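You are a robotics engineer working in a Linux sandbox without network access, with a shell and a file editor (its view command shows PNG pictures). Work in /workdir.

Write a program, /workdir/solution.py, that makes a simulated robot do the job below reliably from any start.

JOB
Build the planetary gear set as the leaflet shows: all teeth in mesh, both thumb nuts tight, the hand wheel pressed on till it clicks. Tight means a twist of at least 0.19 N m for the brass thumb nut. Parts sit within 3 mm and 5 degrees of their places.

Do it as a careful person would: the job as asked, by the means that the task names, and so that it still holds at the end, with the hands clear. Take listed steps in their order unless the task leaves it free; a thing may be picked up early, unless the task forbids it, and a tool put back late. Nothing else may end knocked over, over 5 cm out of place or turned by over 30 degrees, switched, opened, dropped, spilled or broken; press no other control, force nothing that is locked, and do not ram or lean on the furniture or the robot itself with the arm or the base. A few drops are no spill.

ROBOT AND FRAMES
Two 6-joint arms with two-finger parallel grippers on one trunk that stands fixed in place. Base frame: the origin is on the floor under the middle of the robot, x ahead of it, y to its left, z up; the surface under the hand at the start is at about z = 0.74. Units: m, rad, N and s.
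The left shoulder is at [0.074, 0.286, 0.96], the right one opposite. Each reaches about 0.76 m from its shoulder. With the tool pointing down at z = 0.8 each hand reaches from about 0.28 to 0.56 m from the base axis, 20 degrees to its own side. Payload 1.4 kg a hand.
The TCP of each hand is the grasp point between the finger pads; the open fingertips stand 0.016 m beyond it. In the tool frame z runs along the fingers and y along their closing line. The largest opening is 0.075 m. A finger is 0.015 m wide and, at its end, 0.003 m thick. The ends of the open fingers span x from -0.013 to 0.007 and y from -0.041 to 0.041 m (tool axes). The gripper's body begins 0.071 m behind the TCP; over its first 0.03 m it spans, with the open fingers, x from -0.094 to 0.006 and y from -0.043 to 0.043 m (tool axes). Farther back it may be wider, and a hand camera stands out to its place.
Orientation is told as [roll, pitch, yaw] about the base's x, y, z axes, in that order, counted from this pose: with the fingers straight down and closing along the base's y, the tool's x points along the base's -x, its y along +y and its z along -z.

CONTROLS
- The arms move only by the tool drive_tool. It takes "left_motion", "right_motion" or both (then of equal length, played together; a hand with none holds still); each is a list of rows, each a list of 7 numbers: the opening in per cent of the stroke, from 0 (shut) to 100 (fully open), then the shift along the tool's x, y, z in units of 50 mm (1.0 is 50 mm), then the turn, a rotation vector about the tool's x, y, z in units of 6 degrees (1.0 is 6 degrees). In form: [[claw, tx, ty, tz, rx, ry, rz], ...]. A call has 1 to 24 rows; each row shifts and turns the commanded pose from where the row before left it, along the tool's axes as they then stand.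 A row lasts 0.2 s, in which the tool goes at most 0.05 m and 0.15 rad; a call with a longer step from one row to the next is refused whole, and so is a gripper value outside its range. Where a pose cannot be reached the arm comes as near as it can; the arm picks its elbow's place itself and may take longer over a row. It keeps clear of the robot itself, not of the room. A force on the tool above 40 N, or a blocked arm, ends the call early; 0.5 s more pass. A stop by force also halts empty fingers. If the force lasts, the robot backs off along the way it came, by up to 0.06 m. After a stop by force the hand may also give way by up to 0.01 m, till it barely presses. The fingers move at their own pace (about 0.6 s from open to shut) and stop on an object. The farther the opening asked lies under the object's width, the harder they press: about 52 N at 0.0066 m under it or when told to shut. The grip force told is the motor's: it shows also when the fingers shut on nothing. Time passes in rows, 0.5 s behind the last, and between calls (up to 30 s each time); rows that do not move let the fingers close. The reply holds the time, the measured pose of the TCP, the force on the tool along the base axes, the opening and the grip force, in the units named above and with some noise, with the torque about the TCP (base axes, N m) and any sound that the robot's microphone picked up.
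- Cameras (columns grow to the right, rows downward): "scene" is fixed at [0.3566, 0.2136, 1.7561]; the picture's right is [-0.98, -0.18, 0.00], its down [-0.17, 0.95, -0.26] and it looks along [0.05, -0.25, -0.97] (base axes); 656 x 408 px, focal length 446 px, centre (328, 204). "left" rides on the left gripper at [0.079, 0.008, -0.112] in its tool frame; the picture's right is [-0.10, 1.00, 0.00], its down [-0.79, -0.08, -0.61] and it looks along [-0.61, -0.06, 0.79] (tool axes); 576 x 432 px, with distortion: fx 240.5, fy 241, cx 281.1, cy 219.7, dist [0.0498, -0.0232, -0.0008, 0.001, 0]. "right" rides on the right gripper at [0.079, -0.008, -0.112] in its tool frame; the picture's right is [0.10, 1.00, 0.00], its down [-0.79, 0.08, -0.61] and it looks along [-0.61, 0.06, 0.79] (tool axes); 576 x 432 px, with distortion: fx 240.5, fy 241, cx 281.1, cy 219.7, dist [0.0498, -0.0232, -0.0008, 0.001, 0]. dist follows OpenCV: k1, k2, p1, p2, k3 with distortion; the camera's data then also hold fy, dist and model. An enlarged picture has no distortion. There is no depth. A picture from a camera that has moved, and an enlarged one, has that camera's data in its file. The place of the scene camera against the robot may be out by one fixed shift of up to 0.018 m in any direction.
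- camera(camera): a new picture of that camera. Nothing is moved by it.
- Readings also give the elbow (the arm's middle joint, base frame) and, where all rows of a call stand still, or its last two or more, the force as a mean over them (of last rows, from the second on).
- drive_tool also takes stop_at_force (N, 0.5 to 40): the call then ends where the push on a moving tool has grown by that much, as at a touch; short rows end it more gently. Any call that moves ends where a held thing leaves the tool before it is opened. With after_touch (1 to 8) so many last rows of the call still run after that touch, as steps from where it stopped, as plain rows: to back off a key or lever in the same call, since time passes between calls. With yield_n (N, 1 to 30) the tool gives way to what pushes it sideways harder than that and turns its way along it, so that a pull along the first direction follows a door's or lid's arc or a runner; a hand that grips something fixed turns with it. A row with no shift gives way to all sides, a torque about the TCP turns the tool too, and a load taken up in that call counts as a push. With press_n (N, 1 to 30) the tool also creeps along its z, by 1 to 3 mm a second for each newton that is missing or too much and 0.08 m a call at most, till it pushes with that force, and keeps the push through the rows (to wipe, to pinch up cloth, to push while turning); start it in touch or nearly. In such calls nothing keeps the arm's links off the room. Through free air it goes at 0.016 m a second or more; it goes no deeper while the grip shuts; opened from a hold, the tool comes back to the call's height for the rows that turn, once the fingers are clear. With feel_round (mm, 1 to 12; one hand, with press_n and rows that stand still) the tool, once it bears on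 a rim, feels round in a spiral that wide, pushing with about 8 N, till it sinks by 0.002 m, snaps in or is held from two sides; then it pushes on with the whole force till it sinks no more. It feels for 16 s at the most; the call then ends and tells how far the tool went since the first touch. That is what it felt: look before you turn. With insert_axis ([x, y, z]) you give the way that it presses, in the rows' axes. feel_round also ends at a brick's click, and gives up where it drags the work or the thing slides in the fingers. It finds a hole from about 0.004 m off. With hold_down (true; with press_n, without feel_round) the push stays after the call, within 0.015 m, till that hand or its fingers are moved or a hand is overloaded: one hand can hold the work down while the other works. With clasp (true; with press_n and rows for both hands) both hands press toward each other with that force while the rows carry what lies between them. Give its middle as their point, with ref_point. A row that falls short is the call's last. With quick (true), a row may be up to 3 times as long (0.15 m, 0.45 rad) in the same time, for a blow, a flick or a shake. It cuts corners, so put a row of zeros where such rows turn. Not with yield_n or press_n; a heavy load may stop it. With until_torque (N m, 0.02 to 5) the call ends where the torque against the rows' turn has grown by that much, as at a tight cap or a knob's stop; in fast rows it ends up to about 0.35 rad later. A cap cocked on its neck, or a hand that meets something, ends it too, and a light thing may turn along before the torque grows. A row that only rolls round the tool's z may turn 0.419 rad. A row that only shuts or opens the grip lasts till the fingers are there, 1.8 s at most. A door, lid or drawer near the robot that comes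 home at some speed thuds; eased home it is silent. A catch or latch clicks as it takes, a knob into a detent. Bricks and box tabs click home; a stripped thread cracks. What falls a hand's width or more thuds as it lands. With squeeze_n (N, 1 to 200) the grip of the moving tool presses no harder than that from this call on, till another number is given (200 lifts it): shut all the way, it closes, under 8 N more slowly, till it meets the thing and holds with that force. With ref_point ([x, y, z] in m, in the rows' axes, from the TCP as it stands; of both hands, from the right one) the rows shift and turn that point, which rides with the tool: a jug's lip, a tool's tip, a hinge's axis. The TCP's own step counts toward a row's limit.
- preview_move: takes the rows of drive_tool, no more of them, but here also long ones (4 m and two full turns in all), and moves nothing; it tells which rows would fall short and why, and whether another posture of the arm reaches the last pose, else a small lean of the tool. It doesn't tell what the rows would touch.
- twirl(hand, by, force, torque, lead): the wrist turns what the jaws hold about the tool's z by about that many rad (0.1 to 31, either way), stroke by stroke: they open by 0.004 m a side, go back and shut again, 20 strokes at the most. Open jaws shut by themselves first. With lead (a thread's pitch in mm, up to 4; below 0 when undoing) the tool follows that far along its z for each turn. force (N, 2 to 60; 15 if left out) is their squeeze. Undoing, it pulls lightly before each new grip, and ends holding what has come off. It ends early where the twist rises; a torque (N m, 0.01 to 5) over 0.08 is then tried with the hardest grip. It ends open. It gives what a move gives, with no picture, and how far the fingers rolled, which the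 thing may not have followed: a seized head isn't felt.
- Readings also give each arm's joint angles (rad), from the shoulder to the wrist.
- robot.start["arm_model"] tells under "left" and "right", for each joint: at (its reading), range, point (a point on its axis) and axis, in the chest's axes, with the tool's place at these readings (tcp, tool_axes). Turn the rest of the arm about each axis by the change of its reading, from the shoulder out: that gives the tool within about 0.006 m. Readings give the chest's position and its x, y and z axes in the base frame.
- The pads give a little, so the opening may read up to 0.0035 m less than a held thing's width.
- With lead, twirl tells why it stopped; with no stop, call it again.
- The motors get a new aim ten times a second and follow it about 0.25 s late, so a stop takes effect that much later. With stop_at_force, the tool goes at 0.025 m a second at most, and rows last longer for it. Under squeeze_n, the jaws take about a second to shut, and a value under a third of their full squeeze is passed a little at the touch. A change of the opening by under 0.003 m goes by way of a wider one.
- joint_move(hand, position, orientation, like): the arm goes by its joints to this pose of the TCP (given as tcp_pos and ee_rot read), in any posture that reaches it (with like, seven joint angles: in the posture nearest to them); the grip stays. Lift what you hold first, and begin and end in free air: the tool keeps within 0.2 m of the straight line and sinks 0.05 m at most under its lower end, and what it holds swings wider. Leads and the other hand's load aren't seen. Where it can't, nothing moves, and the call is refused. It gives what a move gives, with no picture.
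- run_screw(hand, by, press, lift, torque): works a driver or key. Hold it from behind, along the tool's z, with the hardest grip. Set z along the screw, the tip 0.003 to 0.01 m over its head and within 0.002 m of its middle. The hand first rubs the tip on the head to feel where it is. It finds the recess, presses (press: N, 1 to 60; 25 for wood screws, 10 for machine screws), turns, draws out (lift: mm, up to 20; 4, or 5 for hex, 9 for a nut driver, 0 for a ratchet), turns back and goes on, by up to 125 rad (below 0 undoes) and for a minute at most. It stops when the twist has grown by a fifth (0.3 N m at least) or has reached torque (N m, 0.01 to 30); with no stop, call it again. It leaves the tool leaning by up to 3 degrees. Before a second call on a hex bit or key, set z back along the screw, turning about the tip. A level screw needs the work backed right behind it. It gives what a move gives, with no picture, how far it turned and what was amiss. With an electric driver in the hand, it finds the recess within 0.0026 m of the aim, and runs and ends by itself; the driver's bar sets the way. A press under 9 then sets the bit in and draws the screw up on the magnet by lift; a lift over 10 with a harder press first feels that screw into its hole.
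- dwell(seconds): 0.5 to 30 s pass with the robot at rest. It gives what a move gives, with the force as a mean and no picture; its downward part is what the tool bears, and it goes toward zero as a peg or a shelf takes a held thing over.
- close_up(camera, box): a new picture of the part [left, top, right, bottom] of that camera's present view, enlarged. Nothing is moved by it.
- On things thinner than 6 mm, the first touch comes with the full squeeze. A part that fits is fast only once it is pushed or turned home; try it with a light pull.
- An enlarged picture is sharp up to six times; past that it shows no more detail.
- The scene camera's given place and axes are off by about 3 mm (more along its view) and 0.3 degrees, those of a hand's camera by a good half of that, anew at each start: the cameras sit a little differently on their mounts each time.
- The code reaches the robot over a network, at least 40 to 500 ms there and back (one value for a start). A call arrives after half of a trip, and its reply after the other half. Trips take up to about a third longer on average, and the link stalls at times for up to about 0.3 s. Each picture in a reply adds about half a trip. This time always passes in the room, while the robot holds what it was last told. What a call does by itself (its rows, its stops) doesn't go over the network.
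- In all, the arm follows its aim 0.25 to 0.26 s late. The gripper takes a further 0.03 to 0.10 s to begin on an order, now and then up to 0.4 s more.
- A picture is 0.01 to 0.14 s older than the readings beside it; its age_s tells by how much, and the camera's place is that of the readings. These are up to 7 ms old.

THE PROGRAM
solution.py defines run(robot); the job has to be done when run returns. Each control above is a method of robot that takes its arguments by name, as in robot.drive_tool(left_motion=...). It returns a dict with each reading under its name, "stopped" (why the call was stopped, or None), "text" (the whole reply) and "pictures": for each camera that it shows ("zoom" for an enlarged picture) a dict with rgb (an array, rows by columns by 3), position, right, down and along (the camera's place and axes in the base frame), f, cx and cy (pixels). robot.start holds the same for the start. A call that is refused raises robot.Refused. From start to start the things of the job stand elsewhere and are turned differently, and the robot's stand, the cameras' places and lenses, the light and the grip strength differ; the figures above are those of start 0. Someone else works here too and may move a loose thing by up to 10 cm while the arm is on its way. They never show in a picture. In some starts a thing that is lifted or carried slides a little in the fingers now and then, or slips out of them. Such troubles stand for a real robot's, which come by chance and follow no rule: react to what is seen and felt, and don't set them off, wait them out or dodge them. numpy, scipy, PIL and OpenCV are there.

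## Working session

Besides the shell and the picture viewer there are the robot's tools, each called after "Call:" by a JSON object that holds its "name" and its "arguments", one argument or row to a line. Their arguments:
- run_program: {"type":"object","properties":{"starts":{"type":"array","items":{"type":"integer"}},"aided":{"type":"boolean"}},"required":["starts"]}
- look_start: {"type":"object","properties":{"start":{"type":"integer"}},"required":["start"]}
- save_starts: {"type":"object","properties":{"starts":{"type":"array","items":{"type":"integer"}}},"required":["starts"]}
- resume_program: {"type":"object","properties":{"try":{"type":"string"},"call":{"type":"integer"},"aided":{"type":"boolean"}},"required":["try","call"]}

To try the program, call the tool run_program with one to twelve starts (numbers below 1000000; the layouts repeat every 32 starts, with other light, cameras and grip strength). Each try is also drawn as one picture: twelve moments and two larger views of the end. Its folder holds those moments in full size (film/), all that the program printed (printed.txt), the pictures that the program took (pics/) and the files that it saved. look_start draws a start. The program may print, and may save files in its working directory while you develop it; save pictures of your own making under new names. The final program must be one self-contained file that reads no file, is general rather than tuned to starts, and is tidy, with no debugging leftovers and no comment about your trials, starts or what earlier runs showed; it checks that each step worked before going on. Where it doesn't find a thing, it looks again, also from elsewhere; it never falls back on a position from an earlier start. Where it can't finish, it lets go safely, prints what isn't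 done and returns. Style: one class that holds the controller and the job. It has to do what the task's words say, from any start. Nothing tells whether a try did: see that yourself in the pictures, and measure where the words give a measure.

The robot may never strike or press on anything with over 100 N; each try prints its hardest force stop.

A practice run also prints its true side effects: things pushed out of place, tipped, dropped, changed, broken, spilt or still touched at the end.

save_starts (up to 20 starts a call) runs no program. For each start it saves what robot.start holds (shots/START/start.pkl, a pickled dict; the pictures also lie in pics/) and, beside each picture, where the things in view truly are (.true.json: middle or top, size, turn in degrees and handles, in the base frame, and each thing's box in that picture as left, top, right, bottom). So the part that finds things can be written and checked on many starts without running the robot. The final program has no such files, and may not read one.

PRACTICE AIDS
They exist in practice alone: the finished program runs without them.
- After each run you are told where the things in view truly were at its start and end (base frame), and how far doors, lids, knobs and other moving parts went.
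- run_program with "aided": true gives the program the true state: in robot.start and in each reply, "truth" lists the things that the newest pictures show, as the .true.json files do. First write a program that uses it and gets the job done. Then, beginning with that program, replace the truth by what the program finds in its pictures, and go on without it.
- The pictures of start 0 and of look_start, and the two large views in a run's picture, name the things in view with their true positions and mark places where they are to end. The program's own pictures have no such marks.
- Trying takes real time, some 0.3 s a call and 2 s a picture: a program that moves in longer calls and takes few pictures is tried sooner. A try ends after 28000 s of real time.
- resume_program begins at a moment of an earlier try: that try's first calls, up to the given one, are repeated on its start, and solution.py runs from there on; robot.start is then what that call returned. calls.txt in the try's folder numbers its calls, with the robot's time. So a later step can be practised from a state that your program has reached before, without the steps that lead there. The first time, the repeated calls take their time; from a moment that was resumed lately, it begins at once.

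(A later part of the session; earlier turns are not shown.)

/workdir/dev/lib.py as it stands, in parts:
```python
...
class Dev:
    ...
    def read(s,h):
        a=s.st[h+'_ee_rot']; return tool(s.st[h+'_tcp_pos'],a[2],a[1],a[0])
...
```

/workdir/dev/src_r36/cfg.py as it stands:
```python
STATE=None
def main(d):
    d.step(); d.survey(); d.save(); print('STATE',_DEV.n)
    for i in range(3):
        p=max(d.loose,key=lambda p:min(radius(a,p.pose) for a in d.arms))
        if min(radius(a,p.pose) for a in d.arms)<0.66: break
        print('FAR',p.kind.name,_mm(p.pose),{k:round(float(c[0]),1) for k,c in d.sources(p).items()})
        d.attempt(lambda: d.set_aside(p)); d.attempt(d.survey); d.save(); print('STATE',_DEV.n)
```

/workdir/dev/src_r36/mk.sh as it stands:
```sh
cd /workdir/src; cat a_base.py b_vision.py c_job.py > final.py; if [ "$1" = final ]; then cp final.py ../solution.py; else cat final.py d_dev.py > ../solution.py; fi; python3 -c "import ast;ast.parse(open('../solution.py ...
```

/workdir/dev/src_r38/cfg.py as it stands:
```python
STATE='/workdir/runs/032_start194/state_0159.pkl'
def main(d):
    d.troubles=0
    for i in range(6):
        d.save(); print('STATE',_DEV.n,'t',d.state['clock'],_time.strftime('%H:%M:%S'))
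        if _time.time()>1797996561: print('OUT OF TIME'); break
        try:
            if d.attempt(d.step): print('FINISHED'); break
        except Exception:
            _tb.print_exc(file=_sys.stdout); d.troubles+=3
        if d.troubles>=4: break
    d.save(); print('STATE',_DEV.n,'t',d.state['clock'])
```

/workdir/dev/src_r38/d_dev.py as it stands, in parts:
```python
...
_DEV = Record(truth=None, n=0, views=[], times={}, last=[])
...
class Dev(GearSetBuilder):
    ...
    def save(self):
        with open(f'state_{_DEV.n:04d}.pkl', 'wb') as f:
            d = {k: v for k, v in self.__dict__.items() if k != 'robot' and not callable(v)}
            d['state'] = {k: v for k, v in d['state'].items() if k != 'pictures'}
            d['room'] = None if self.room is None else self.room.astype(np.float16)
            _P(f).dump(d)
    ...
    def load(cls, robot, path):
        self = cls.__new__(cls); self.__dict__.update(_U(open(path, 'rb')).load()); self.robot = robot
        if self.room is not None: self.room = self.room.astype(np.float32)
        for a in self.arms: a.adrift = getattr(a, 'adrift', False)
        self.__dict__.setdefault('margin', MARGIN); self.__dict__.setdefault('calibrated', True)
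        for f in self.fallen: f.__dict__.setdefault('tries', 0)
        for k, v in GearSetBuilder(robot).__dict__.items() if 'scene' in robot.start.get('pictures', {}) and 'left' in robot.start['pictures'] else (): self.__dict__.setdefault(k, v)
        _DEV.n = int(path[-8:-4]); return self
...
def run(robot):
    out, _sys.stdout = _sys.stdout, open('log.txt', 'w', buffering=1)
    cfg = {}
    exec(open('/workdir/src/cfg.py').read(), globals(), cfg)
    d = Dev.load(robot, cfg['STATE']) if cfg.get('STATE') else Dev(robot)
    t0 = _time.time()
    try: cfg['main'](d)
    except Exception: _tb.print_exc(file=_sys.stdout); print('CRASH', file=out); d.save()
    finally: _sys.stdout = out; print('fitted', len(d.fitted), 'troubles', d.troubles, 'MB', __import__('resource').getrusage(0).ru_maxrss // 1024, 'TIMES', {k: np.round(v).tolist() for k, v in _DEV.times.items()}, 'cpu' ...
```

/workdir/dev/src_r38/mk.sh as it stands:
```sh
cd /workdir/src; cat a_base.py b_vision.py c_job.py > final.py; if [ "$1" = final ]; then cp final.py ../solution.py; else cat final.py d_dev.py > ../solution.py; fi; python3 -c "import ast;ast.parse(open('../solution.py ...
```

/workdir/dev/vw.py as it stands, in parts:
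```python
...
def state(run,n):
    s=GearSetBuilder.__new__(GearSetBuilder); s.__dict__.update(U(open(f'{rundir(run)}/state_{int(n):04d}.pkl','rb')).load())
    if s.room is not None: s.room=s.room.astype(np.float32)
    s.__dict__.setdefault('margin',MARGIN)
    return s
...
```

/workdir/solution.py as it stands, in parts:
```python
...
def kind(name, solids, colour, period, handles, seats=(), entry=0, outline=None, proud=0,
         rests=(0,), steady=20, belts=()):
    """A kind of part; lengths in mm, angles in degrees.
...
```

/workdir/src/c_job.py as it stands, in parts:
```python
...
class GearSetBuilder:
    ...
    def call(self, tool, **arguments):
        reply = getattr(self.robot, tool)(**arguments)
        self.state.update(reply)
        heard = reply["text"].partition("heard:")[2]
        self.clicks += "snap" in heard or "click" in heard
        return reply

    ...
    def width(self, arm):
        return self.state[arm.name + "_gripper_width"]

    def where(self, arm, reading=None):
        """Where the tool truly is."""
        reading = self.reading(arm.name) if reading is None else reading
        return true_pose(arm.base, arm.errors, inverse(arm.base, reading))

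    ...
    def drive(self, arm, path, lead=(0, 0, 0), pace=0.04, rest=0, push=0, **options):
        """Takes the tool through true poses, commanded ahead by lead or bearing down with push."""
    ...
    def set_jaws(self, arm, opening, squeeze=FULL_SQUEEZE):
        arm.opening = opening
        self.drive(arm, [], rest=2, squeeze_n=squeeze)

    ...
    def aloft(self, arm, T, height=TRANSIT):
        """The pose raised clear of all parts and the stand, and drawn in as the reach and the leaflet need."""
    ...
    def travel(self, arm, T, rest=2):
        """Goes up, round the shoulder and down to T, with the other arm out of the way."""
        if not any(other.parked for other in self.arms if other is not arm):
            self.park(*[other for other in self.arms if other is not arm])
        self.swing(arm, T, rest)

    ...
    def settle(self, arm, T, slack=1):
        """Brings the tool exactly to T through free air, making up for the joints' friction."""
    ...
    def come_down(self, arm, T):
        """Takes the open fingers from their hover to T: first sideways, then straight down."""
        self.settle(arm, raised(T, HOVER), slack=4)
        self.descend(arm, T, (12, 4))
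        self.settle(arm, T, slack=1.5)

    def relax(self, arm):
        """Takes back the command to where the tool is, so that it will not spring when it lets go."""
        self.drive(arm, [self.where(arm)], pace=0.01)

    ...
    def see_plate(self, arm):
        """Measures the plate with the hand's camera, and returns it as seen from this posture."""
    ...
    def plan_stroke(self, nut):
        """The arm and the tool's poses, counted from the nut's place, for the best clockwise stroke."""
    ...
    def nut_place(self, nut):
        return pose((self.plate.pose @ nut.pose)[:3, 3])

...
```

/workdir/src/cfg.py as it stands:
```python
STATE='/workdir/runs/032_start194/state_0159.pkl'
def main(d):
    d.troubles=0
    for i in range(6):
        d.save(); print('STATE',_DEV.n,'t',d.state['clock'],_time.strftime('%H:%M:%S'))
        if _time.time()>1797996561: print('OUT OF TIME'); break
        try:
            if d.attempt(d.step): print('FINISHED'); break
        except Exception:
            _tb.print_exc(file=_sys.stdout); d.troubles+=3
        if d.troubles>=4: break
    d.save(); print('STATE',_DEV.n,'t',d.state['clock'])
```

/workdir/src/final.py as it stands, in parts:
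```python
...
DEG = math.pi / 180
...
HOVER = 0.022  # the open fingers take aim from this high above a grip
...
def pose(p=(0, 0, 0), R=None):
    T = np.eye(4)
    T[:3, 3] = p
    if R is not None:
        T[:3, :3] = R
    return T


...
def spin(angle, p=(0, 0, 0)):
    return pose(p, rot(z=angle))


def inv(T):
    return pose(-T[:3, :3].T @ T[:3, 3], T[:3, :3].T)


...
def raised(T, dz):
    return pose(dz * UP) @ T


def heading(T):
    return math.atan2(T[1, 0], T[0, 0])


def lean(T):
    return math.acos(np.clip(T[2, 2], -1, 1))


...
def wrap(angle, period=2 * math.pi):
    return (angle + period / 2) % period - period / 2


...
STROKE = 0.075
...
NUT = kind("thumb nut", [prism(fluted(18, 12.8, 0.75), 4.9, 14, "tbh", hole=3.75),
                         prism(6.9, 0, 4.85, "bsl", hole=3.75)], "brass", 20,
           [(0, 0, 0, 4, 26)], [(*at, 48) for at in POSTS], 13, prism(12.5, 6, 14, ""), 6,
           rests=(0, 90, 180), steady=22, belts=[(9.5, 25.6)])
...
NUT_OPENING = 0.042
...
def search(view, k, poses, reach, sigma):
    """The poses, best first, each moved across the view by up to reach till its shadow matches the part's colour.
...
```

```bash
cd /workdir && grep -h "plan_stroke" runs/0{24,25,29,32}_*/log.txt | awk '{print $3,$4,$5}' | sort | uniq -c; ls runs | cut -d_ -f1 | uniq -c | tr '\n' ' '; grep -il "crack" runs/*/log.txt runs/*/printed.txt 2>/dev/null; cat runs/015_start0/printed.txt | head -60
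```

```text
     33 ('stroke', 0, 0)
      3 ('stroke', 0, 15)
     24 ('stroke', 1, 0)
      1 ('stroke', 1, 15)
      1 002       1 003       1 004       1 005       1 006       1 007       1 008       1 009       1 010       1 011       1 012       1 013       1 014       1 015       1 016       1 017       1 018       4 019      10 020       3 021       5 023      12 024      12 025       6 026       2 027       6 028      12 029      12 032      12 033       2 035       6 036       1 037      12 038 turn z 1.5 yaw 122.4 lag -0.0 lead [-0.1  0.7 -3.1] F [-0.5, -1.3, 0.0] M [0.06, -0.07, 0.01] w 24.5
STATE 621
turn z 1.2 yaw 122.5 lag -0.1 lead [ 1.2  0.2 -3.5] F [1.6, -1.1, 3.4] M [0.13, 0.05, 0.03] w 24.7
STATE 626
turn z 0.5 yaw 122.2 lag 0.2 lead [ 1.3  0.9 -3.2] F [-1.7, -1.2, 1.6] M [0.04, -0.07, -0.03] w 24.4
STATE 632
turn z 0.2 yaw 123.2 lag -0.8 lead [ 1.6  0.6 -3.4] F [-1.4, -1.9, 1.2] M [0.37, -0.39, 0.07] w 24.1
STATE 637
turn z 0.2 yaw 122.7 lag -0.3 lead [ 2.5  0.7 -3.8] F [0.9, -2.8, 2.6] M [0.25, -0.21, 0.01] w 24.5
STATE 642
turn z -0.2 yaw 122.4 lag -0.0 lead [ 2.4  0.1 -3.3] F [2.1, 0.0, 1.6] M [-0.02, 0.17, 0.02] w 24.5
STATE 647
   [648] !! stopped in row 12 (right hand): the torque grew by the amount asked; the commanded pose is now the measured one | ["right joints allow a turn about the tool's z of: [2.443, -1.745]", 'stopped in row 12 (right hand): the torque grew by the amount asked; the commanded pose is now the measured one']
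turn z -0.3 yaw -138.6 lag 0.0 lead [0. 0. 0.] F [-3.2, 0.4, -0.1] M [-0.06, -0.21, 0.02] w 24.1
STATE 648
clock: 947.1
left_tcp_pos: [0.1347, 0.5903, 0.9496]
left_ee_rot: [0.037, -0.002, 1.306]
left_contact_force: [0.3, 0.0, -0.3]
left_moment: [0.01, 0.01, 0.0]
left_gripper_width: 0.0258
left_gripper_force: 0.0
left_joint angles: [-1.3, 0.278, 0.0, 1.628, 1.236, 1.607, 0.005]
left_elbow: [0.0867, 0.3878, 1.2132]
right_tcp_pos: [0.4001, -0.1332, 0.8085]
right_ee_rot: [-0.001, 0.042, 0.763]
right_contact_force: [-3.2, 0.4, -0.1]
right_moment: [-0.06, -0.21, 0.02]
right_gripper_width: 0.0241
right_gripper_force: 52.4
right_joint angles: [0.492, 0.756, 0.0, 1.485, 0.939, 1.583, -0.271]
right_elbow: [0.2365, -0.2038, 1.1526]
right joints allow a turn about the tool's z of: [2.443, -1.745]
chest position: [-0.0, 0.0001, 0.9599]
chest axes: [[1.0, 0.0, 0.0], [0.0, 1.0, 0.0], [0.0, 0.0, 1.0]]
stopped in row 12 (right hand): the torque grew by the amount asked; the commanded pose is now the measured one
1.62 z -0.5 yaw -140.4 lag -1.0 lead [ 3.1  0.9 -3.4] F [-2.5, 0.2, 1.3] M [-0.14, -0.14, 0.08] w 24.1
1.67 z -0.5 yaw -142.7 lag -1.6 lead [ 3.1  0.8 -3.4] F [-1.8, -0.4, 0.8] M [-0.11, -0.14, 0.12] w 24.1
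1.72 z -0.5 yaw -145.6 lag -1.6 lead [ 3.   0.8 -3.4] F [-0.8, -0.5, 1.2] M [-0.08, 0.02, 0.12] w 24.1
   [652] plate 0.89/207 d [-0.5 -2.3 -0.3] r [-0.1 -0.1 -2.8] at (402.5 -43.3 739.7 yaw 88.9 lean 0.2)
1.77 z -0.5 yaw -148.1 lag -2.0 lead [ 3.   0.8 -3.5] F [0.1, -0.4, 1.8] M [-0.06, 0.1, 0.12] w 24.1
1.82 z -0.5 yaw -150.8 lag -2.1 lead [ 3.   0.8 -3.5] F [0.2, -0.6, 2.4] M [0.11, 0.08, 0.15] w 24.1
1.87 z -0.4 yaw -153.5 lag -2.3 lead [ 2.9  0.8 -3.5] F [1.2, 0.9, 1.1] M [0.11, 0.11, 0.19] w 24.1
   [656] plate 0.89/196 d [ 0.4 -0.3 -0.3] r [-0.1 -0.1 -0. ] at (403.0 -43.6 739.7 yaw 88.8 lean 0.1)
1.92 z -0.5 yaw -156.3 lag -2.4 lead [ 2.8  0.8 -3.5] F [1.1, -0.2, 1.9] M [0.13, 0.1, 0.19] w 24.1
1.97 z -0.5 yaw -158.8 lag -2.6 lead [ 2.8  0.9 -3.4] F [0.9, 0.5, 2.2] M [0.06, 0.1, 0.24] w 24.1
2.02 z -0.5 yaw -161.6 lag -2.7 lead [ 2.4  0.8 -3.4] F [-1.5, -1.3, 1.1] M [0.2, 0.03, 0.24] w 24.1
   [660] plate 0.89/197 d [-0.1 -0.2 -0.2] r [-0.   0.  -0.1] at (402.8 -43.8 739.8 yaw 88.8 lean 0.0)
2.07 z -0.5 yaw -164.2 lag -3.0 lead [ 2.4  0.8 -3.4] F [-1.1, -0.7, 1.6] M [0.05, 0.07, 0.25] w 24.1
2.12 z -0.6 yaw -167.1 lag -3.0 lead [ 3.4  0.3 -3.4] F [-0.7, -1.5, 1.3] M [0.22, 0.04, 0.29] w 24.1
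2.17 z -0.6 yaw -169.3 lag -3.7 lead [ 3.2  0.3 -3.4] F [0.0, -0.9, 1.2] M [0.27, 0.07, 0.37] w 24.1
   [664] plate 0.90/228 d [ 0.   0.4 -0.1] r [-0.1  0.  -0.8] at (402.8 -43.3 739.9 yaw 88.0 lean 0.1)
```

```bash
cd /workdir && for r in 032_start161 032_start163 032_start226; do echo == $r; grep -n "STATE\|stroke True\|plan_stroke" runs/$r/log.txt | tail -14 | cut -c1-120; done
python3 - <<'E'
import re
s=open('/workdir/src/d_dev.py').read()
s=s.replace("    cfg = {}\n","    cfg = {'robot': robot}\n")
open('/workdir/src/d_dev.py','w').write(s)
E
```

```text
== 032_start161
268:STATE 506 t 922.2 00:41:11
287:STATE 539 t 980.9 00:42:33
289:[543-543] plan_stroke ('stroke', 1, 15) n 24 r 394 cpu 0.3
333:[659-681] stroke True z 23.6 est 0.0 M [-0.01, 0.07, 0.26] F [-0.1, 0.0, 6.6] cpu 0.1
336:STATE 686 t 1310.0 00:54:07
350:STATE 717 t 1365.7 00:55:09
362:STATE 733 t 1393.6 00:55:42
373:STATE 759 t 1439.2 00:56:36
395:STATE 799 t 1503.0 00:58:13
397:[804-804] plan_stroke ('stroke', 0, 15) n 24 r 443 cpu 0.2
441:[913-930] stroke True z 22.5 est 0.0 M [-0.07, -0.07, 0.27] F [-0.2, -0.8, 10.0] cpu 0.1
444:STATE 935 t 1815.7 01:08:16
465:STATE 972 t 1880.3 01:10:07
468:STATE 976 t 1889.8
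== 032_start163
375:STATE 752 t 1275.5 00:50:49
381:STATE 767 t 1301.0 00:51:32
400:STATE 799 t 1347.0 00:52:53
402:[803-803] plan_stroke ('stroke', 1, 0) n 24 r 465 cpu 0.1
446:[919-941] stroke True z 20.4 est 0.0 M [0.02, 0.19, 0.27] F [0.1, -0.7, 6.9] cpu 0.1
449:STATE 946 t 1650.1 01:03:30
461:STATE 964 t 1680.6 01:04:02
472:STATE 986 t 1716.3 01:04:49
494:STATE 1026 t 1769.8 01:06:09
496:[1030-1030] plan_stroke ('stroke', 1, 0) n 24 r 349 cpu 0.3
540:[1136-1159] stroke True z 21.1 est 0.0 M [0.0, 0.33, 0.25] F [1.0, -1.5, 7.7] cpu 0.1
543:STATE 1164 t 2063.2 01:17:07
564:STATE 1202 t 2119.3 01:18:45
567:STATE 1206 t 2127.7
== 032_start226
329:STATE 632 t 1100.3 00:45:39
335:STATE 647 t 1129.6 00:46:26
354:STATE 679 t 1177.2 00:47:49
356:[684-684] plan_stroke ('stroke', 1, 0) n 24 r 396 cpu 0.3
400:[797-821] stroke True z 20.2 est 0.0 M [0.02, 0.18, 0.33] F [0.8, -0.4, 8.0] cpu 0.1
403:STATE 826 t 1486.0 00:58:33
415:STATE 846 t 1520.6 00:59:08
418:STATE 859 t 1542.6 00:59:37
437:STATE 894 t 1597.5 01:01:06
439:[899-899] plan_stroke ('stroke', 0, 0) n 24 r 418 cpu 0.3
483:[1009-1030] stroke True z 20.4 est 0.0 M [-0.01, 0.07, 0.26] F [0.5, -0.4, 8.9] cpu 0.1
486:STATE 1035 t 1896.2 01:11:48
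508:STATE 1075 t 1959.9 01:13:50
511:STATE 1080 t 1971.5
```

```bash
cd /workdir && cat > dev/exp_tq.py <<'E'
STATES={1310:'032_start161/state_0686.pkl',2063:'032_start163/state_1164.pkl',1896:'032_start226/state_1035.pkl'}
_c=robot.start['clock']
STATE='/workdir/runs/'+STATES[min(STATES,key=lambda t:abs(t-_c))]
def main(d):
    print('clock',d.state['clock'],d.robot.start['clock'])
    nut=[p for p in d.fitted if p.kind is NUT][-1]
    arm,arc=d.plan_stroke(nut)
    arm.opening=STROKE
    d.travel(arm,d.aloft(arm,d.nut_place(nut)@arc[0])); d.see_plate(arm)
    arm.opening=NUT_OPENING
    d.drive(arm,[raised(d.nut_place(nut)@arc[0],HOVER)],pace=0.01,rest=2)
    d.come_down(arm,d.nut_place(nut)@arc[0]); d.see_plate(arm)
    d.settle(arm,d.nut_place(nut)@arc[0],slack=1.7)
    d.set_jaws(arm,0)
    axis,start=d.nut_place(nut),d.where(arm); P0=d.plate.pose.copy()
    angle=0
    def show(tag):
        R=[d.call('dwell',seconds=0.5) for _ in range(2)]
        M=np.mean([r[arm.name+'_moment'] for r in R],0); F=np.mean([r[arm.name+'_contact_force'] for r in R],0)
        _DEV.quiet=True
        try: d.see_plate(arm)
        except RuntimeError as e: print(e)
        _DEV.quiet=False
        W=d.where(arm)
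        print(f"TQ {tag} cmd {angle/DEG:.1f} hand {wrap(heading(start)-heading(W))/DEG:.1f} plate {wrap(heading(P0)-heading(d.plate.pose))/DEG:.1f} nutshift {(d.nut_place(nut)-axis)[:2,3]*1e3} dz {(W-start)[2,3]*1e3:.1f} tilt {(lean(W)-lean(start))/DEG:.1f} Mz {M[2]:.3f} Mxy {M[0]:.2f} {M[1]:.2f} F {F} w {d.width(arm)*1e3:.1f}",flush=True)
        return M[2]
    show('grip')
    done=False
    for push in (3,8,14,20,26):
        for i in range(4):
            for j in range(2):
                angle+=0.05
                d.drive(arm,[axis@spin(-angle)@inv(axis)@start],push=push)
            if show(f'push {push}')>0.95: done=True; break
        if done: break
    d.relax(arm); show('relaxed')
    d.set_jaws(arm,NUT_OPENING); show('open')
    d.drive(arm,[d.aloft(arm,d.where(arm))],pace=0.012,rest=2); show('up')
E
cp dev/exp_tq.py src/cfg.py && sh src/mk.sh
```

```text
(no output)
```

Call:
{"name": "resume_program", "arguments": {
  "try": "032_start161",
  "call": 686
}}

```text
start 161: the program crashed; ended at 1313 s after 0 calls; force stops 0; side effects: none; picture: runs/039_start161/film.png
truly, at the start (base frame, m): gear plate middle [0.414, 0.114, 0.77], turned -176.0 degrees; sun gear middle [0.274, 0.424, 0.764], turned -12.0 degrees; planet gear middle [0.367, -0.114, 0.752], turned -47.0 degrees; planet gear middle [0.294, -0.179, 0.752], turned 171.0 degrees; planet gear middle [0.516, -0.054, 0.752], turned 75.0 degrees; planet gear middle [0.59, -0.099, 0.752], turned -48.0 degrees; ring gear middle [0.557, 0.418, 0.751], turned -19.0 degrees; spacer sleeve middle [0.367, 0.266, 0.754], turned 155.0 degrees; spacer sleeve middle [0.322, 0.493, 0.754], turned -46.0 degrees; gear bridge middle [0.234, 0.132, 0.744], turned 80.0 degrees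; brass thumb nut middle [0.574, 0.227, 0.747], turned -48.0 degrees; brass thumb nut middle [0.613, 0.137, 0.747], turned -167.0 degrees; hand wheel middle [0.568, 0.033, 0.748], turned -18.0 degrees
truly, at the end (base frame, m): gear plate middle [0.357, 0.047, 0.77], turned -175.0 degrees; sun gear middle [0.357, 0.047, 0.776], turned -115.0 degrees; planet gear middle [0.329, 0.07, 0.764], turned -99.0 degrees; planet gear middle [0.334, 0.02, 0.764], turned -159.0 degrees; planet gear middle [0.384, 0.025, 0.764], turned 81.0 degrees; planet gear middle [0.38, 0.075, 0.764], turned -39.0 degrees; ring gear middle [0.357, 0.047, 0.763], turned 25.0 degrees; spacer sleeve middle [0.271, 0.04, 0.766], turned -170.0 degrees; spacer sleeve middle [0.443, 0.055, 0.766], turned -40.0 degrees; gear bridge middle [0.357, 0.047, 0.784], turned 5.0 degrees; brass thumb nut middle [0.271, 0.039, 0.795], turned 174.0 degrees; brass thumb nut middle [0.613, 0.137, 0.747], turned -167.0 degrees; hand wheel middle [0.568, 0.033, 0.748], turned -18.0 degrees
Traceback (most recent call last):
  File "solution.py", line 1962, in run
    exec(open('/workdir/src/cfg.py').read(), globals(), cfg)
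    ~~~~^^^^^^^^^^^^^^^^^^^^^^^^^^^^^^^^^^^^^^^^^^^^^^^^^^^^
  File "<string>", line 3, in <module>
  File "<string>", line 3, in <lambda>
NameError: name '_c' is not defined. Did you mean: '_P'?
```

```bash
cd /workdir && ls runs | tail -2 && cat runs/039_start161/log.txt | cut -c1-220
```

```text
038_start340
039_start161
```

```bash
cd /workdir && python3 - <<'E'
s=open('dev/exp_tq.py').read()
i=s.index('def main')
s="STATE='/workdir/runs/032_start161/state_0686.pkl'\n"+s[i:]
open('dev/exp_tq.py','w').write(s)
E
cp dev/exp_tq.py src/cfg.py && sh src/mk.sh && python3 - <<'E'
import runpy,types
g=runpy.run_path('/workdir/solution.py')
cfg={}
exec(open('/workdir/src/cfg.py').read(),g,cfg)
r=types.SimpleNamespace(start={'clock':0})
d=g['Dev'].load(r,cfg['STATE'])
nut=[p for p in d.fitted if p.kind.name=='thumb nut'][-1]
print(sorted(d.__dict__)); print(d.plan_stroke(nut)[0].name)
E
```

```text
['arms', 'calibrated', 'clicks', 'doubted', 'failed', 'fallen', 'fitted', 'loose', 'margin', 'patches', 'plate', 'robot', 'room', 'scene', 'state', 'trial', 'troubles', 'upset', 'walls']
[686-686] plan_stroke ('stroke', 0, 0) n 24 r 325 cpu 0.3
left
```

Call:
{"name": "resume_program", "arguments": {
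  "try": "032_start161",
  "call": 686
}}

```text
start 161: the program ran to its end; ended at 1505 s after 130 calls; force stops 0; side effects: none; picture: runs/040_start161/film.png
truly, at the start (base frame, m): gear plate middle [0.414, 0.114, 0.77], turned -176.0 degrees; sun gear middle [0.274, 0.424, 0.764], turned -12.0 degrees; planet gear middle [0.367, -0.114, 0.752], turned -47.0 degrees; planet gear middle [0.294, -0.179, 0.752], turned 171.0 degrees; planet gear middle [0.516, -0.054, 0.752], turned 75.0 degrees; planet gear middle [0.59, -0.099, 0.752], turned -48.0 degrees; ring gear middle [0.557, 0.418, 0.751], turned -19.0 degrees; spacer sleeve middle [0.367, 0.266, 0.754], turned 155.0 degrees; spacer sleeve middle [0.322, 0.493, 0.754], turned -46.0 degrees; gear bridge middle [0.234, 0.132, 0.744], turned 80.0 degrees; brass thumb nut middle [0.574, 0.227, 0.747], turned -48.0 degrees; brass thumb nut middle [0.613, 0.137, 0.747], turned -167.0 degrees; hand wheel middle [0.568, 0.033, 0.748], turned -18.0 degrees
truly, at the end (base frame, m): gear plate middle [0.359, 0.044, 0.77], turned -180.0 degrees; sun gear middle [0.359, 0.044, 0.776], turned -120.0 degrees; planet gear middle [0.333, 0.069, 0.764], turned -104.0 degrees; planet gear middle [0.334, 0.018, 0.764], turned -164.0 degrees; planet gear middle [0.384, 0.019, 0.764], turned 76.0 degrees; planet gear middle [0.384, 0.07, 0.764], turned -44.0 degrees; ring gear middle [0.359, 0.044, 0.763], turned 21.0 degrees; spacer sleeve middle [0.273, 0.043, 0.766], turned -174.0 degrees; spacer sleeve middle [0.445, 0.044, 0.766], turned -45.0 degrees; gear bridge middle [0.359, 0.044, 0.784], turned 0.0 degrees; brass thumb nut middle [0.273, 0.043, 0.795], turned 126.0 degrees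; brass thumb nut middle [0.613, 0.137, 0.747], turned -167.0 degrees; hand wheel middle [0.568, 0.033, 0.748], turned -18.0 degrees
fitted 10 troubles 3 MB 152 TIMES {'drive_tool': [55.0, 433.0, 127.0], 'joint_move': [1.0, 1.0, 1.0], 'close_up': [26.0, 71.0, 0.0], 'dwell': [48.0, 294.0, 66.0]} cpu 40 wall 837 05:16:34
```

```bash
cd /workdir && ls runs | tail -2 && cat runs/040_start161/log.txt | cut -c1-220
```

```text
039_start161
040_start161
clock 1310.0 1312.9
[686-686] plan_stroke ('stroke', 0, 0) n 24 r 325 cpu 0.3
   [693] plate 0.74/518 d [ 0.9 -2.6 -0.2] r [ 0.1 -0.2 -0.2] at (343.8 47.1 739.8 yaw 5.1 lean 0.2)
[694-694] settle err [-1.8  0.4  0.3] 0.5 lead [ 1.8 -0.5 -0.4] cpu 0.0
[694-696] descend err [ 0.4 -0.5 -0.5] 0.2 lead [ 0.9  1.5 -1.1] cpu 0.0
[696-697] settle err [-0.6 -0.   0.7] 0.3 lead [ 1.5  1.5 -1.8] cpu 0.0
   [698] plate 0.74/509 d [ 0.6 -0.1  0.3] r [0.  0.1 0.5] at (344.4 47.0 740.3 yaw 5.6 lean 0.1)
[698-700] settle err [ 0.5 -0.2 -1.1] 0.4 lead [ 2.2  0.3 -0.8] cpu 0.0
TQ grip cmd 0.0 hand 0.0 plate -0.1 nutshift [ 0.7 -0.5] dz -0.1 tilt -0.0 Mz 0.005 Mxy 0.02 0.03 F [ 0.5 -0.1  0.7] w 24.7
TQ push 3 cmd 5.7 hand 3.4 plate 0.3 nutshift [-0.  -0.1] dz -0.3 tilt -0.1 Mz 0.310 Mxy 0.14 0.16 F [ 0.  -0.7  2. ] w 24.7
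TQ push 3 cmd 11.5 hand 8.9 plate 0.5 nutshift [-0.3 -0.1] dz -0.6 tilt 0.0 Mz 0.355 Mxy 0.11 0.10 F [-0.3 -0.3  1.3] w 24.7
TQ push 3 cmd 17.2 hand 14.6 plate 1.9 nutshift [0.1 1.3] dz -0.5 tilt -0.4 Mz 0.395 Mxy 0.08 -0.06 F [-0.9 -0.6  2. ] w 24.7
TQ push 3 cmd 22.9 hand 20.3 plate 4.8 nutshift [0.1 2.9] dz -0.7 tilt -0.7 Mz 0.345 Mxy -0.05 -0.15 F [-1.3  1.2  1.9] w 24.7
TQ push 8 cmd 28.6 hand 25.0 plate 4.9 nutshift [0.7 3.8] dz -1.1 tilt -0.6 Mz 0.495 Mxy 0.10 -0.01 F [-0.8  0.4  6.2] w 24.7
TQ push 8 cmd 34.4 hand 31.1 plate 4.9 nutshift [0.7 3.6] dz -1.3 tilt -0.9 Mz 0.415 Mxy -0.08 -0.14 F [-1.5  1.   6.2] w 24.7
TQ push 8 cmd 40.1 hand 36.9 plate 4.9 nutshift [0.5 3.7] dz -1.4 tilt -0.9 Mz 0.425 Mxy -0.04 -0.10 F [-1.1  1.4  6.4] w 24.7
TQ push 8 cmd 45.8 hand 43.0 plate 4.8 nutshift [0.3 3.7] dz -1.6 tilt -0.7 Mz 0.345 Mxy -0.05 -0.09 F [0.1 0.8 7.4] w 24.4
TQ push 14 cmd 51.6 hand 47.7 plate 4.9 nutshift [0.3 3.7] dz -2.1 tilt -0.6 Mz 0.450 Mxy 0.14 -0.04 F [-1.4  0.5 12.8] w 24.3
TQ push 14 cmd 57.3 hand 53.1 plate 5.1 nutshift [0.7 3.7] dz -2.3 tilt -1.1 Mz 0.550 Mxy -0.09 -0.10 F [-0.8  1.9 11.7] w 24.4
TQ push 14 cmd 63.0 hand 59.0 plate 5.0 nutshift [0.  3.3] dz -2.5 tilt -0.6 Mz 0.545 Mxy -0.04 -0.09 F [-1.4  0.9 12.3] w 24.3
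TQ push 14 cmd 68.8 hand 65.0 plate 4.8 nutshift [-0.1  3.3] dz -2.7 tilt -0.9 Mz 0.480 Mxy -0.09 -0.08 F [-1.1  1.3 11.5] w 24.3
TQ push 20 cmd 74.5 hand 71.5 plate 5.0 nutshift [0.2 3.4] dz -3.5 tilt -0.5 Mz 0.305 Mxy -0.22 -0.01 F [-0.5  2.2 16.9] w 24.3
TQ push 20 cmd 80.2 hand 76.7 plate 5.1 nutshift [-0.   3.4] dz -3.8 tilt -0.5 Mz 0.410 Mxy -0.06 0.01 F [-0.6  1.5 18.1] w 24.3
TQ push 20 cmd 85.9 hand 81.9 plate 5.3 nutshift [-0.1  3.6] dz -4.1 tilt -0.5 Mz 0.500 Mxy -0.11 -0.04 F [-0.6  1.2 17.5] w 24.2
TQ push 20 cmd 91.7 hand 87.9 plate 5.3 nutshift [-0.4  3.3] dz -4.4 tilt -0.6 Mz 0.470 Mxy -0.11 0.01 F [-0.5  1.5 16.8] w 24.5
TQ push 26 cmd 97.4 hand 94.1 plate 5.3 nutshift [-0.4  3.4] dz -5.3 tilt -0.4 Mz 0.380 Mxy -0.06 -0.01 F [-1.   1.4 22.2] w 24.3
TQ push 26 cmd 103.1 hand 102.3 plate 5.2 nutshift [-0.1  3.6] dz -5.6 tilt -0.3 Mz 0.055 Mxy -0.14 0.01 F [-0.4  1.1 22.5] w 24.2
TQ push 26 cmd 108.9 hand 108.2 plate 5.2 nutshift [-0.5  3.2] dz -5.6 tilt -0.2 Mz 0.030 Mxy -0.07 -0.01 F [ 0.1  1.  22.7] w 24.2
TQ push 26 cmd 114.6 hand 113.9 plate 5.2 nutshift [-0.7  3. ] dz -5.7 tilt -0.1 Mz 0.005 Mxy -0.07 -0.03 F [-0.8  1.1 23.6] w 24.2
TQ relaxed cmd 114.6 hand 113.9 plate 5.1 nutshift [-0.2  3.6] dz -4.3 tilt -0.2 Mz 0.025 Mxy -0.11 0.14 F [1.5 0.2 0.3] w 24.2
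TQ open cmd 114.6 hand 113.9 plate 5.1 nutshift [0.4 4.1] dz -4.3 tilt -0.1 Mz -0.025 Mxy 0.01 0.01 F [ 0.  -0.8  0.7] w 42.3
TQ up cmd 114.6 hand 114.0 plate 5.1 nutshift [-0.2  4.4] dz 21.5 tilt -0.4 Mz -0.010 Mxy 0.02 -0.01 F [-0.1 -0.4 -0.7] w 42.3
```

```bash
cd /workdir && ls runs/040_start161/pics | grep -v json | sort -n | tr '\n' ' '; python3 - <<'E'
import glob,os,json,re
from PIL import Image, ImageDraw
fs=sorted(glob.glob('runs/040_start161/pics/*_zoom.png'),key=lambda f:int(os.path.basename(f).split('_')[0]))
print(len(fs), Image.open(fs[-1]).size)
fs=fs[-24:]
W,H=384,288
cols=4
im=Image.new('RGB',(cols*W,((len(fs)+cols-1)//cols)*H))
for i,f in enumerate(fs):
    p=Image.open(f).convert('RGB').resize((W,H)); ImageDraw.Draw(p).text((3,3),os.path.basename(f),fill=(255,255,0))
    im.paste(p,((i%cols)*W,(i//cols)*H))
im.save('/tmp/m.png'); print(im.size)
E
tail -5 runs/040_start161/calls.txt; cat runs/040_start161/printed.txt
```

```text
745_zoom.png 752_zoom.png 757_zoom.png 763_zoom.png 768_zoom.png 773_zoom.png 778_zoom.png 783_zoom.png 789_zoom.png 794_zoom.png 799_zoom.png 804_zoom.png 809_zoom.png 814_zoom.png 819_zoom.png 824_zoom.png 829_zoom.png 834_zoom.png 839_zoom.png 845_zoom.png 850_zoom.png 855_zoom.png 860_zoom.png 865_zoom.png 869_zoom.png 873_zoom.png 877_zoom.png 27 (576, 435)
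(1536, 1728)
812 1497.5 s close_up
813 1501.3 s drive_tool
814 1502.6 s dwell
815 1504.0 s dwell
816 1504.4 s close_up
fitted 10 troubles 3 MB 152 TIMES {'drive_tool': [55.0, 433.0, 127.0], 'joint_move': [1.0, 1.0, 1.0], 'close_up': [26.0, 71.0, 0.0], 'dwell': [48.0, 294.0, 66.0]} cpu 40 wall 837 05:16:34
```

View /tmp/m.png

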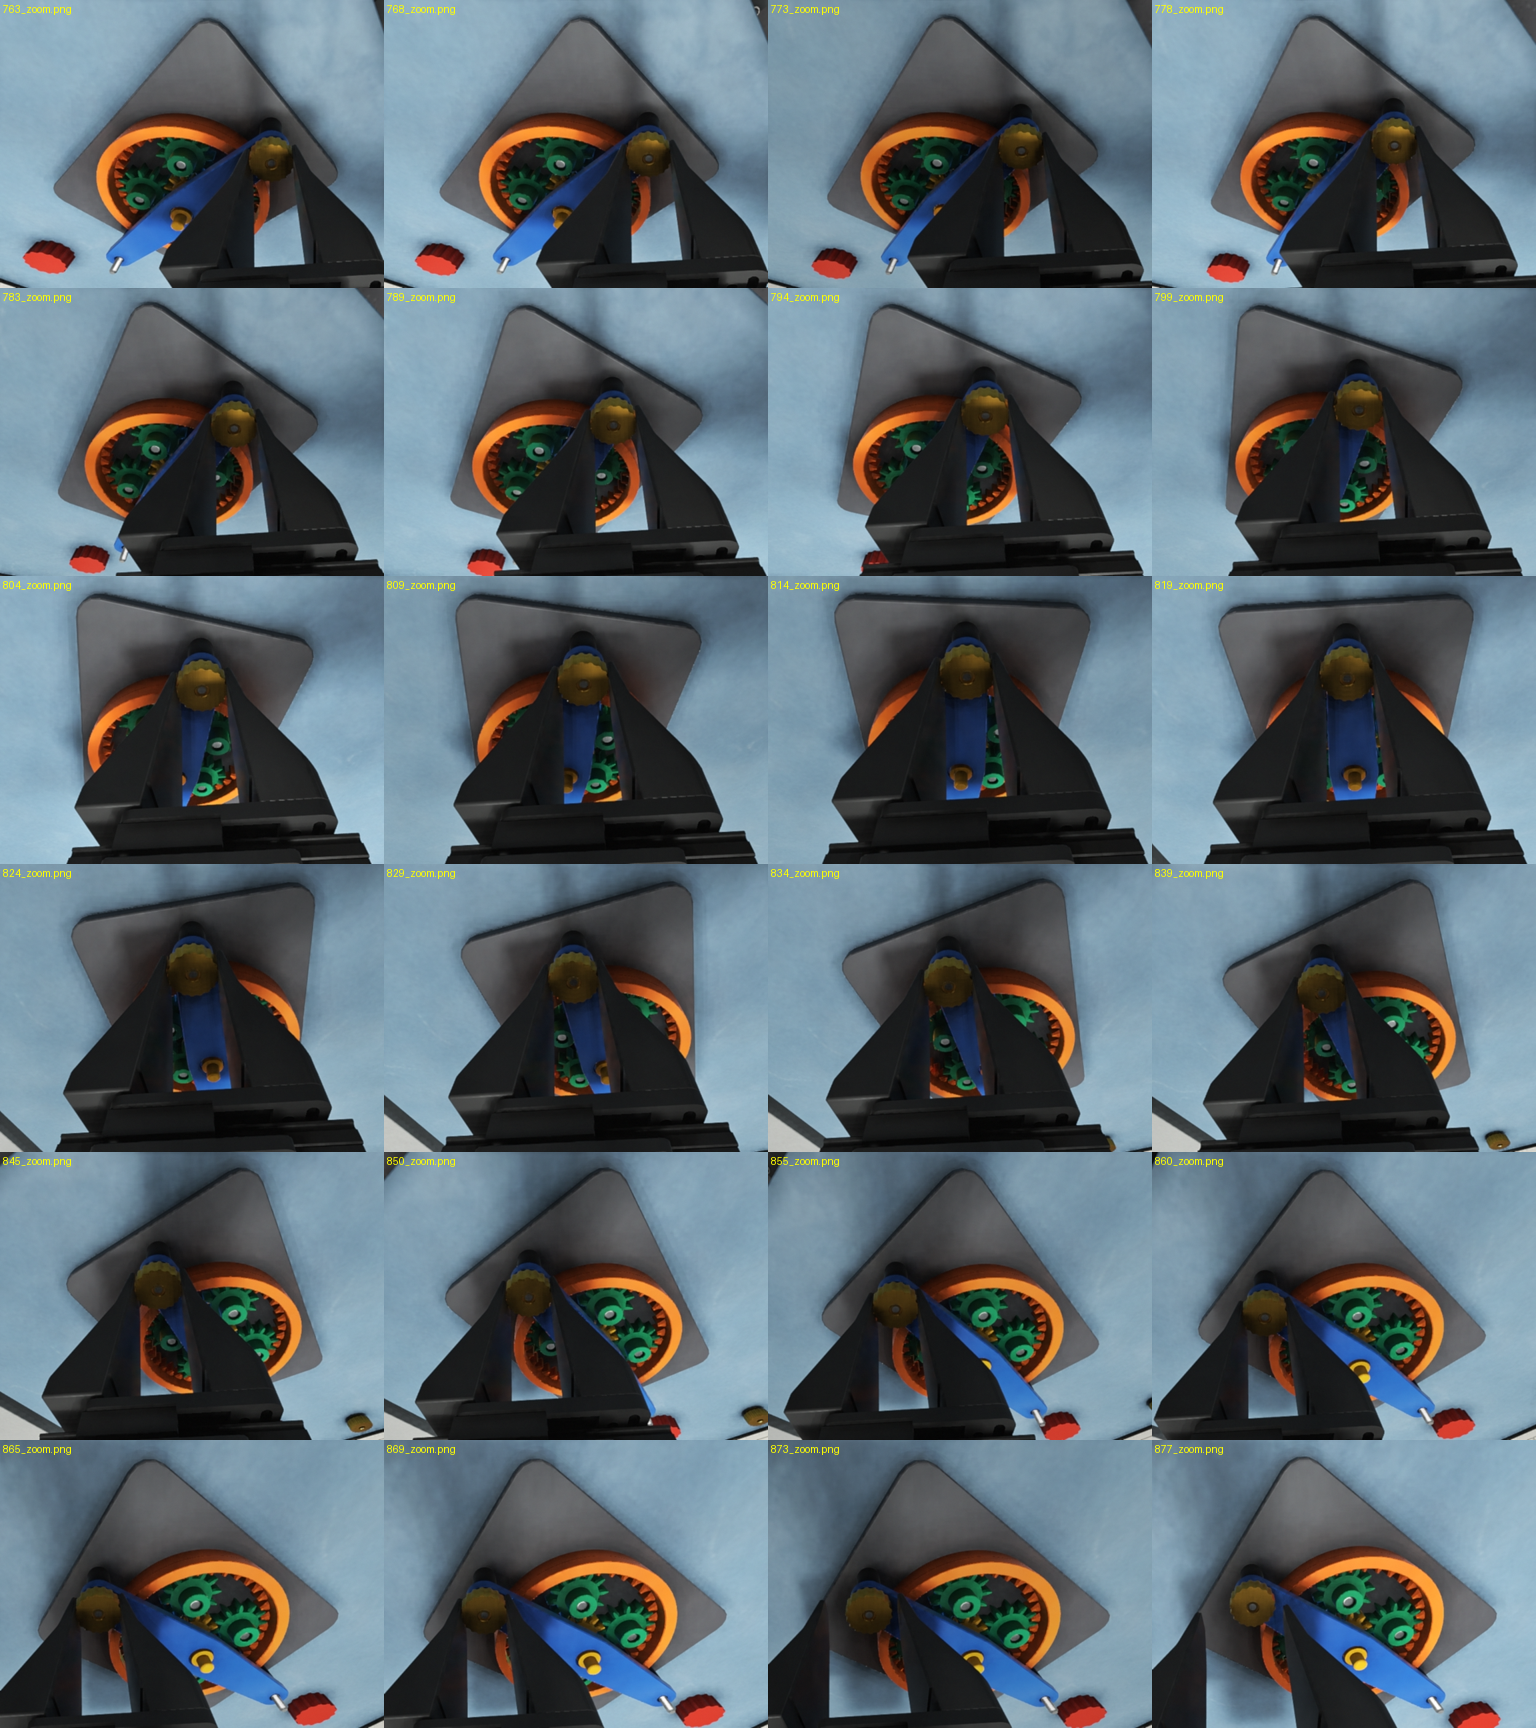

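```bash
cd /workdir && python3 - <<'E'
import glob,re
rows=[]
for f in sorted(glob.glob('runs/02[59]_*/log.txt')+glob.glob('runs/032_*/log.txt')):
    L=open(f).read().splitlines()
    plan=''
    for i,l in enumerate(L):
        if 'plan_stroke' in l: plan=l.split('plan_stroke')[1].split('cpu')[0]
        if ' stroke True' in l:
            yaw=lambda s: float(re.search(r'yaw (\S+)',s).group(1))
            b=[yaw(x) for x in L[:i] if '] plate' in x][-1]
            a=[yaw(x) for x in L[i:i+4] if '] plate' in x]
            m=re.search(r'z (\S+) est.*M \[(.*?)\] F \[(.*?)\]',l)
            n=re.match(r'\[(\d+)-(\d+)',l)
            print(f[5:-8].ljust(14),plan,'calls',int(n.group(2))-int(n.group(1)),'turn %.0f'%(b-a[-1]) if a else '?','z',m.group(1),'Mz',m.group(2).split(',')[2],'Fz',m.group(3).split(',')[2])
E
```

```text
025_start14     ('stroke', 1, 0) n 24 r 419  calls 13 turn 5 z 20.8 Mz  0.29 Fz  6.8
025_start14     ('stroke', 0, 0) n 24 r 386  calls 24 turn 1 z 21.5 Mz  0.27 Fz  6.3
025_start15     ('stroke', 0, 0) n 24 r 308  calls 18 turn 2 z 21.4 Mz  0.29 Fz  9.6
025_start15     ('stroke', 0, 15) n 24 r 471  calls 35 turn 0 z 20.7 Mz  0.28 Fz  8.3
025_start32     ('stroke', 1, 0) n 24 r 379  calls 26 turn 0 z 20.3 Mz  0.31 Fz  10.3
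025_start32     ('stroke', 0, 0) n 24 r 431  calls 29 turn 1 z 21.6 Mz  0.31 Fz  8.6
025_start36     ('stroke', 0, 0) n 24 r 384  calls 23 turn 1 z 20.5 Mz  0.28 Fz  7.6
025_start36     ('stroke', 0, 0) n 24 r 466  calls 20 turn 1 z 19.3 Mz  0.25 Fz  7.2
025_start39     ('stroke', 1, 0) n 24 r 403  calls 18 turn 1 z 22.0 Mz  0.27 Fz  7.2
025_start39     ('stroke', 0, 0) n 24 r 343  calls 20 turn 0 z 22.3 Mz  0.26 Fz  7.0
025_start42     ('stroke', 1, 0) n 24 r 398  calls 14 turn 3 z 20.9 Mz  0.3 Fz  9.4
025_start45     ('stroke', 1, 0) n 24 r 409  calls 17 turn 0 z 21.9 Mz  0.28 Fz  7.8
025_start45     ('stroke', 0, 0) n 24 r 388  calls 22 turn 7 z 20.9 Mz  0.27 Fz  8.4
025_start6      ('stroke', 1, 0) n 24 r 428  calls 27 turn 4 z 20.3 Mz  0.25 Fz  7.7
025_start6      ('stroke', 0, 0) n 24 r 421  calls 25 turn 4 z 19.7 Mz  0.23 Fz  7.6
025_start66     ('stroke', 1, 0) n 24 r 395  calls 18 turn 0 z 20.6 Mz  0.3 Fz  7.1
025_start66     ('stroke', 0, 0) n 24 r 419  calls 17 turn 24 z 20.8 Mz  0.26 Fz  7.3
025_start69     ('stroke', 1, 0) n 24 r 411  calls 16 turn 1 z 19.9 Mz  0.27 Fz  8.9
025_start69     ('stroke', 0, 0) n 24 r 377  calls 24 turn 0 z 20.6 Mz  0.3 Fz  7.0
025_start75     ('stroke', 1, 0) n 24 r 402  calls 17 turn 1 z 21.3 Mz  0.28 Fz  7.9
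025_start75     ('stroke', 0, 0) n 24 r 410  calls 23 turn 1 z 18.4 Mz  0.31 Fz  5.9
029_start128    ('stroke', 1, 0) n 24 r 383  calls 21 turn 0 z 21.4 Mz  0.3 Fz  8.2
029_start128    ('stroke', 0, 0) n 24 r 406  calls 21 turn -1 z 18.6 Mz  0.33 Fz  8.5
029_start129    ('stroke', 0, 0) n 24 r 443  calls 19 turn 2 z 21.1 Mz  0.3 Fz  8.4
029_start129    ('stroke', 0, 0) n 24 r 324  calls 31 turn -0 z 20.8 Mz  0.26 Fz  6.0
029_start130    ('stroke', 0, 0) n 24 r 395  calls 19 turn 4 z 20.0 Mz  0.28 Fz  8.7
029_start133    ('stroke', 1, 0) n 24 r 393  calls 23 turn 1 z 16.8 Mz  0.29 Fz  8.4
029_start133    ('stroke', 0, 0) n 24 r 392  calls 20 turn 0 z 21.0 Mz  0.29 Fz  8.0
029_start135    ('stroke', 1, 0) n 24 r 405  calls 23 turn -0 z 20.1 Mz  0.33 Fz  8.8
029_start135    ('stroke', 0, 0) n 24 r 354  calls 15 turn 12 z 21.2 Mz  0.28 Fz  6.7
029_start136    ('stroke', 0, 0) n 24 r 368  calls 27 turn 3 z 22.6 Mz  0.33 Fz  8.1
029_start136    ('stroke', 1, 0) n 24 r 441  calls 17 turn -0 z 20.2 Mz  0.31 Fz  6.0
029_start137    ('stroke', 1, 0) n 24 r 433  calls 10 turn 2 z 20.2 Mz  0.29 Fz  9.0
029_start137    ('stroke', 0, 0) n 24 r 395  calls 22 turn 0 z 19.9 Mz  0.3 Fz  7.4
029_start140    ('stroke', 1, 0) n 24 r 385  calls 23 turn 2 z 21.9 Mz  0.3 Fz  8.6
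029_start140    ('stroke', 0, 15) n 24 r 453  calls 25 turn 2 z 21.0 Mz  0.23 Fz  8.5
029_start142    ('stroke', 1, 0) n 24 r 405  calls 25 turn 0 z 20.0 Mz  0.3 Fz  7.9
029_start142    ('stroke', 0, 0) n 24 r 359  calls 6 turn 3 z 20.6 Mz  0.32 Fz  3.7
032_start130    ('stroke', 0, 0) n 24 r 400  calls 13 turn 3 z 21.3 Mz  0.27 Fz  8.8
032_start130    ('stroke', 1, 0) n 24 r 403  calls 21 turn 0 z 20.9 Mz  0.28 Fz  6.4
032_start132    ('stroke', 0, 0) n 24 r 408  calls 20 turn -0 z 19.9 Mz  0.33 Fz  7.9
032_start132    ('stroke', 0, 0) n 24 r 462  calls 20 turn 1 z 20.9 Mz  0.28 Fz  7.5
032_start161    ('stroke', 1, 15) n 24 r 394  calls 22 turn 1 z 23.6 Mz  0.26 Fz  6.6
032_start161    ('stroke', 0, 15) n 24 r 443  calls 17 turn 1 z 22.5 Mz  0.27 Fz  10.0
032_start163    ('stroke', 1, 0) n 24 r 465  calls 22 turn 0 z 20.4 Mz  0.27 Fz  6.9
032_start163    ('stroke', 1, 0) n 24 r 349  calls 23 turn 5 z 21.1 Mz  0.25 Fz  7.7
032_start166    ('stroke', 1, 0) n 24 r 444  calls 17 turn 2 z 19.7 Mz  0.28 Fz  8.0
032_start166    ('stroke', 0, 0) n 24 r 405  calls 23 turn 0 z 19.5 Mz  0.27 Fz  7.8
032_start166    ('stroke', 0, 0) n 24 r 400  calls 9 turn 2 z 19.7 Mz  0.3 Fz  7.8
032_start172    ('stroke', 1, 0) n 24 r 383  calls 17 turn 4 z 20.7 Mz  0.31 Fz  8.5
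032_start172    ('stroke', 0, 0) n 24 r 450  calls 22 turn 3 z 17.8 Mz  0.31 Fz  8.8
032_start196    ('stroke', 0, 0) n 24 r 454  calls 22 turn 3 z 18.1 Mz  0.31 Fz  7.4
032_start196    ('stroke', 0, 0) n 24 r 354  calls 24 turn 0 z 20.3 Mz  0.27 Fz  7.1
032_start226    ('stroke', 1, 0) n 24 r 396  calls 24 turn 2 z 20.2 Mz  0.33 Fz  8.0
032_start226    ('stroke', 0, 0) n 24 r 418  calls 21 turn 2 z 20.4 Mz  0.26 Fz  8.9
032_start229    ('stroke', 1, 0) n 24 r 412  calls 18 turn 3 z 21.7 Mz  0.31 Fz  8.4
032_start229    ('stroke', 0, 0) n 24 r 375  calls 26 turn 1 z 19.8 Mz  0.31 Fz  7.4
032_start39     ('stroke', 0, 0) n 24 r 330  calls 31 turn 1 z 20.9 Mz  0.3 Fz  7.6
032_start39     ('stroke', 1, 0) n 24 r 403  calls 21 turn 0 z 20.1 Mz  0.29 Fz  8.4
```

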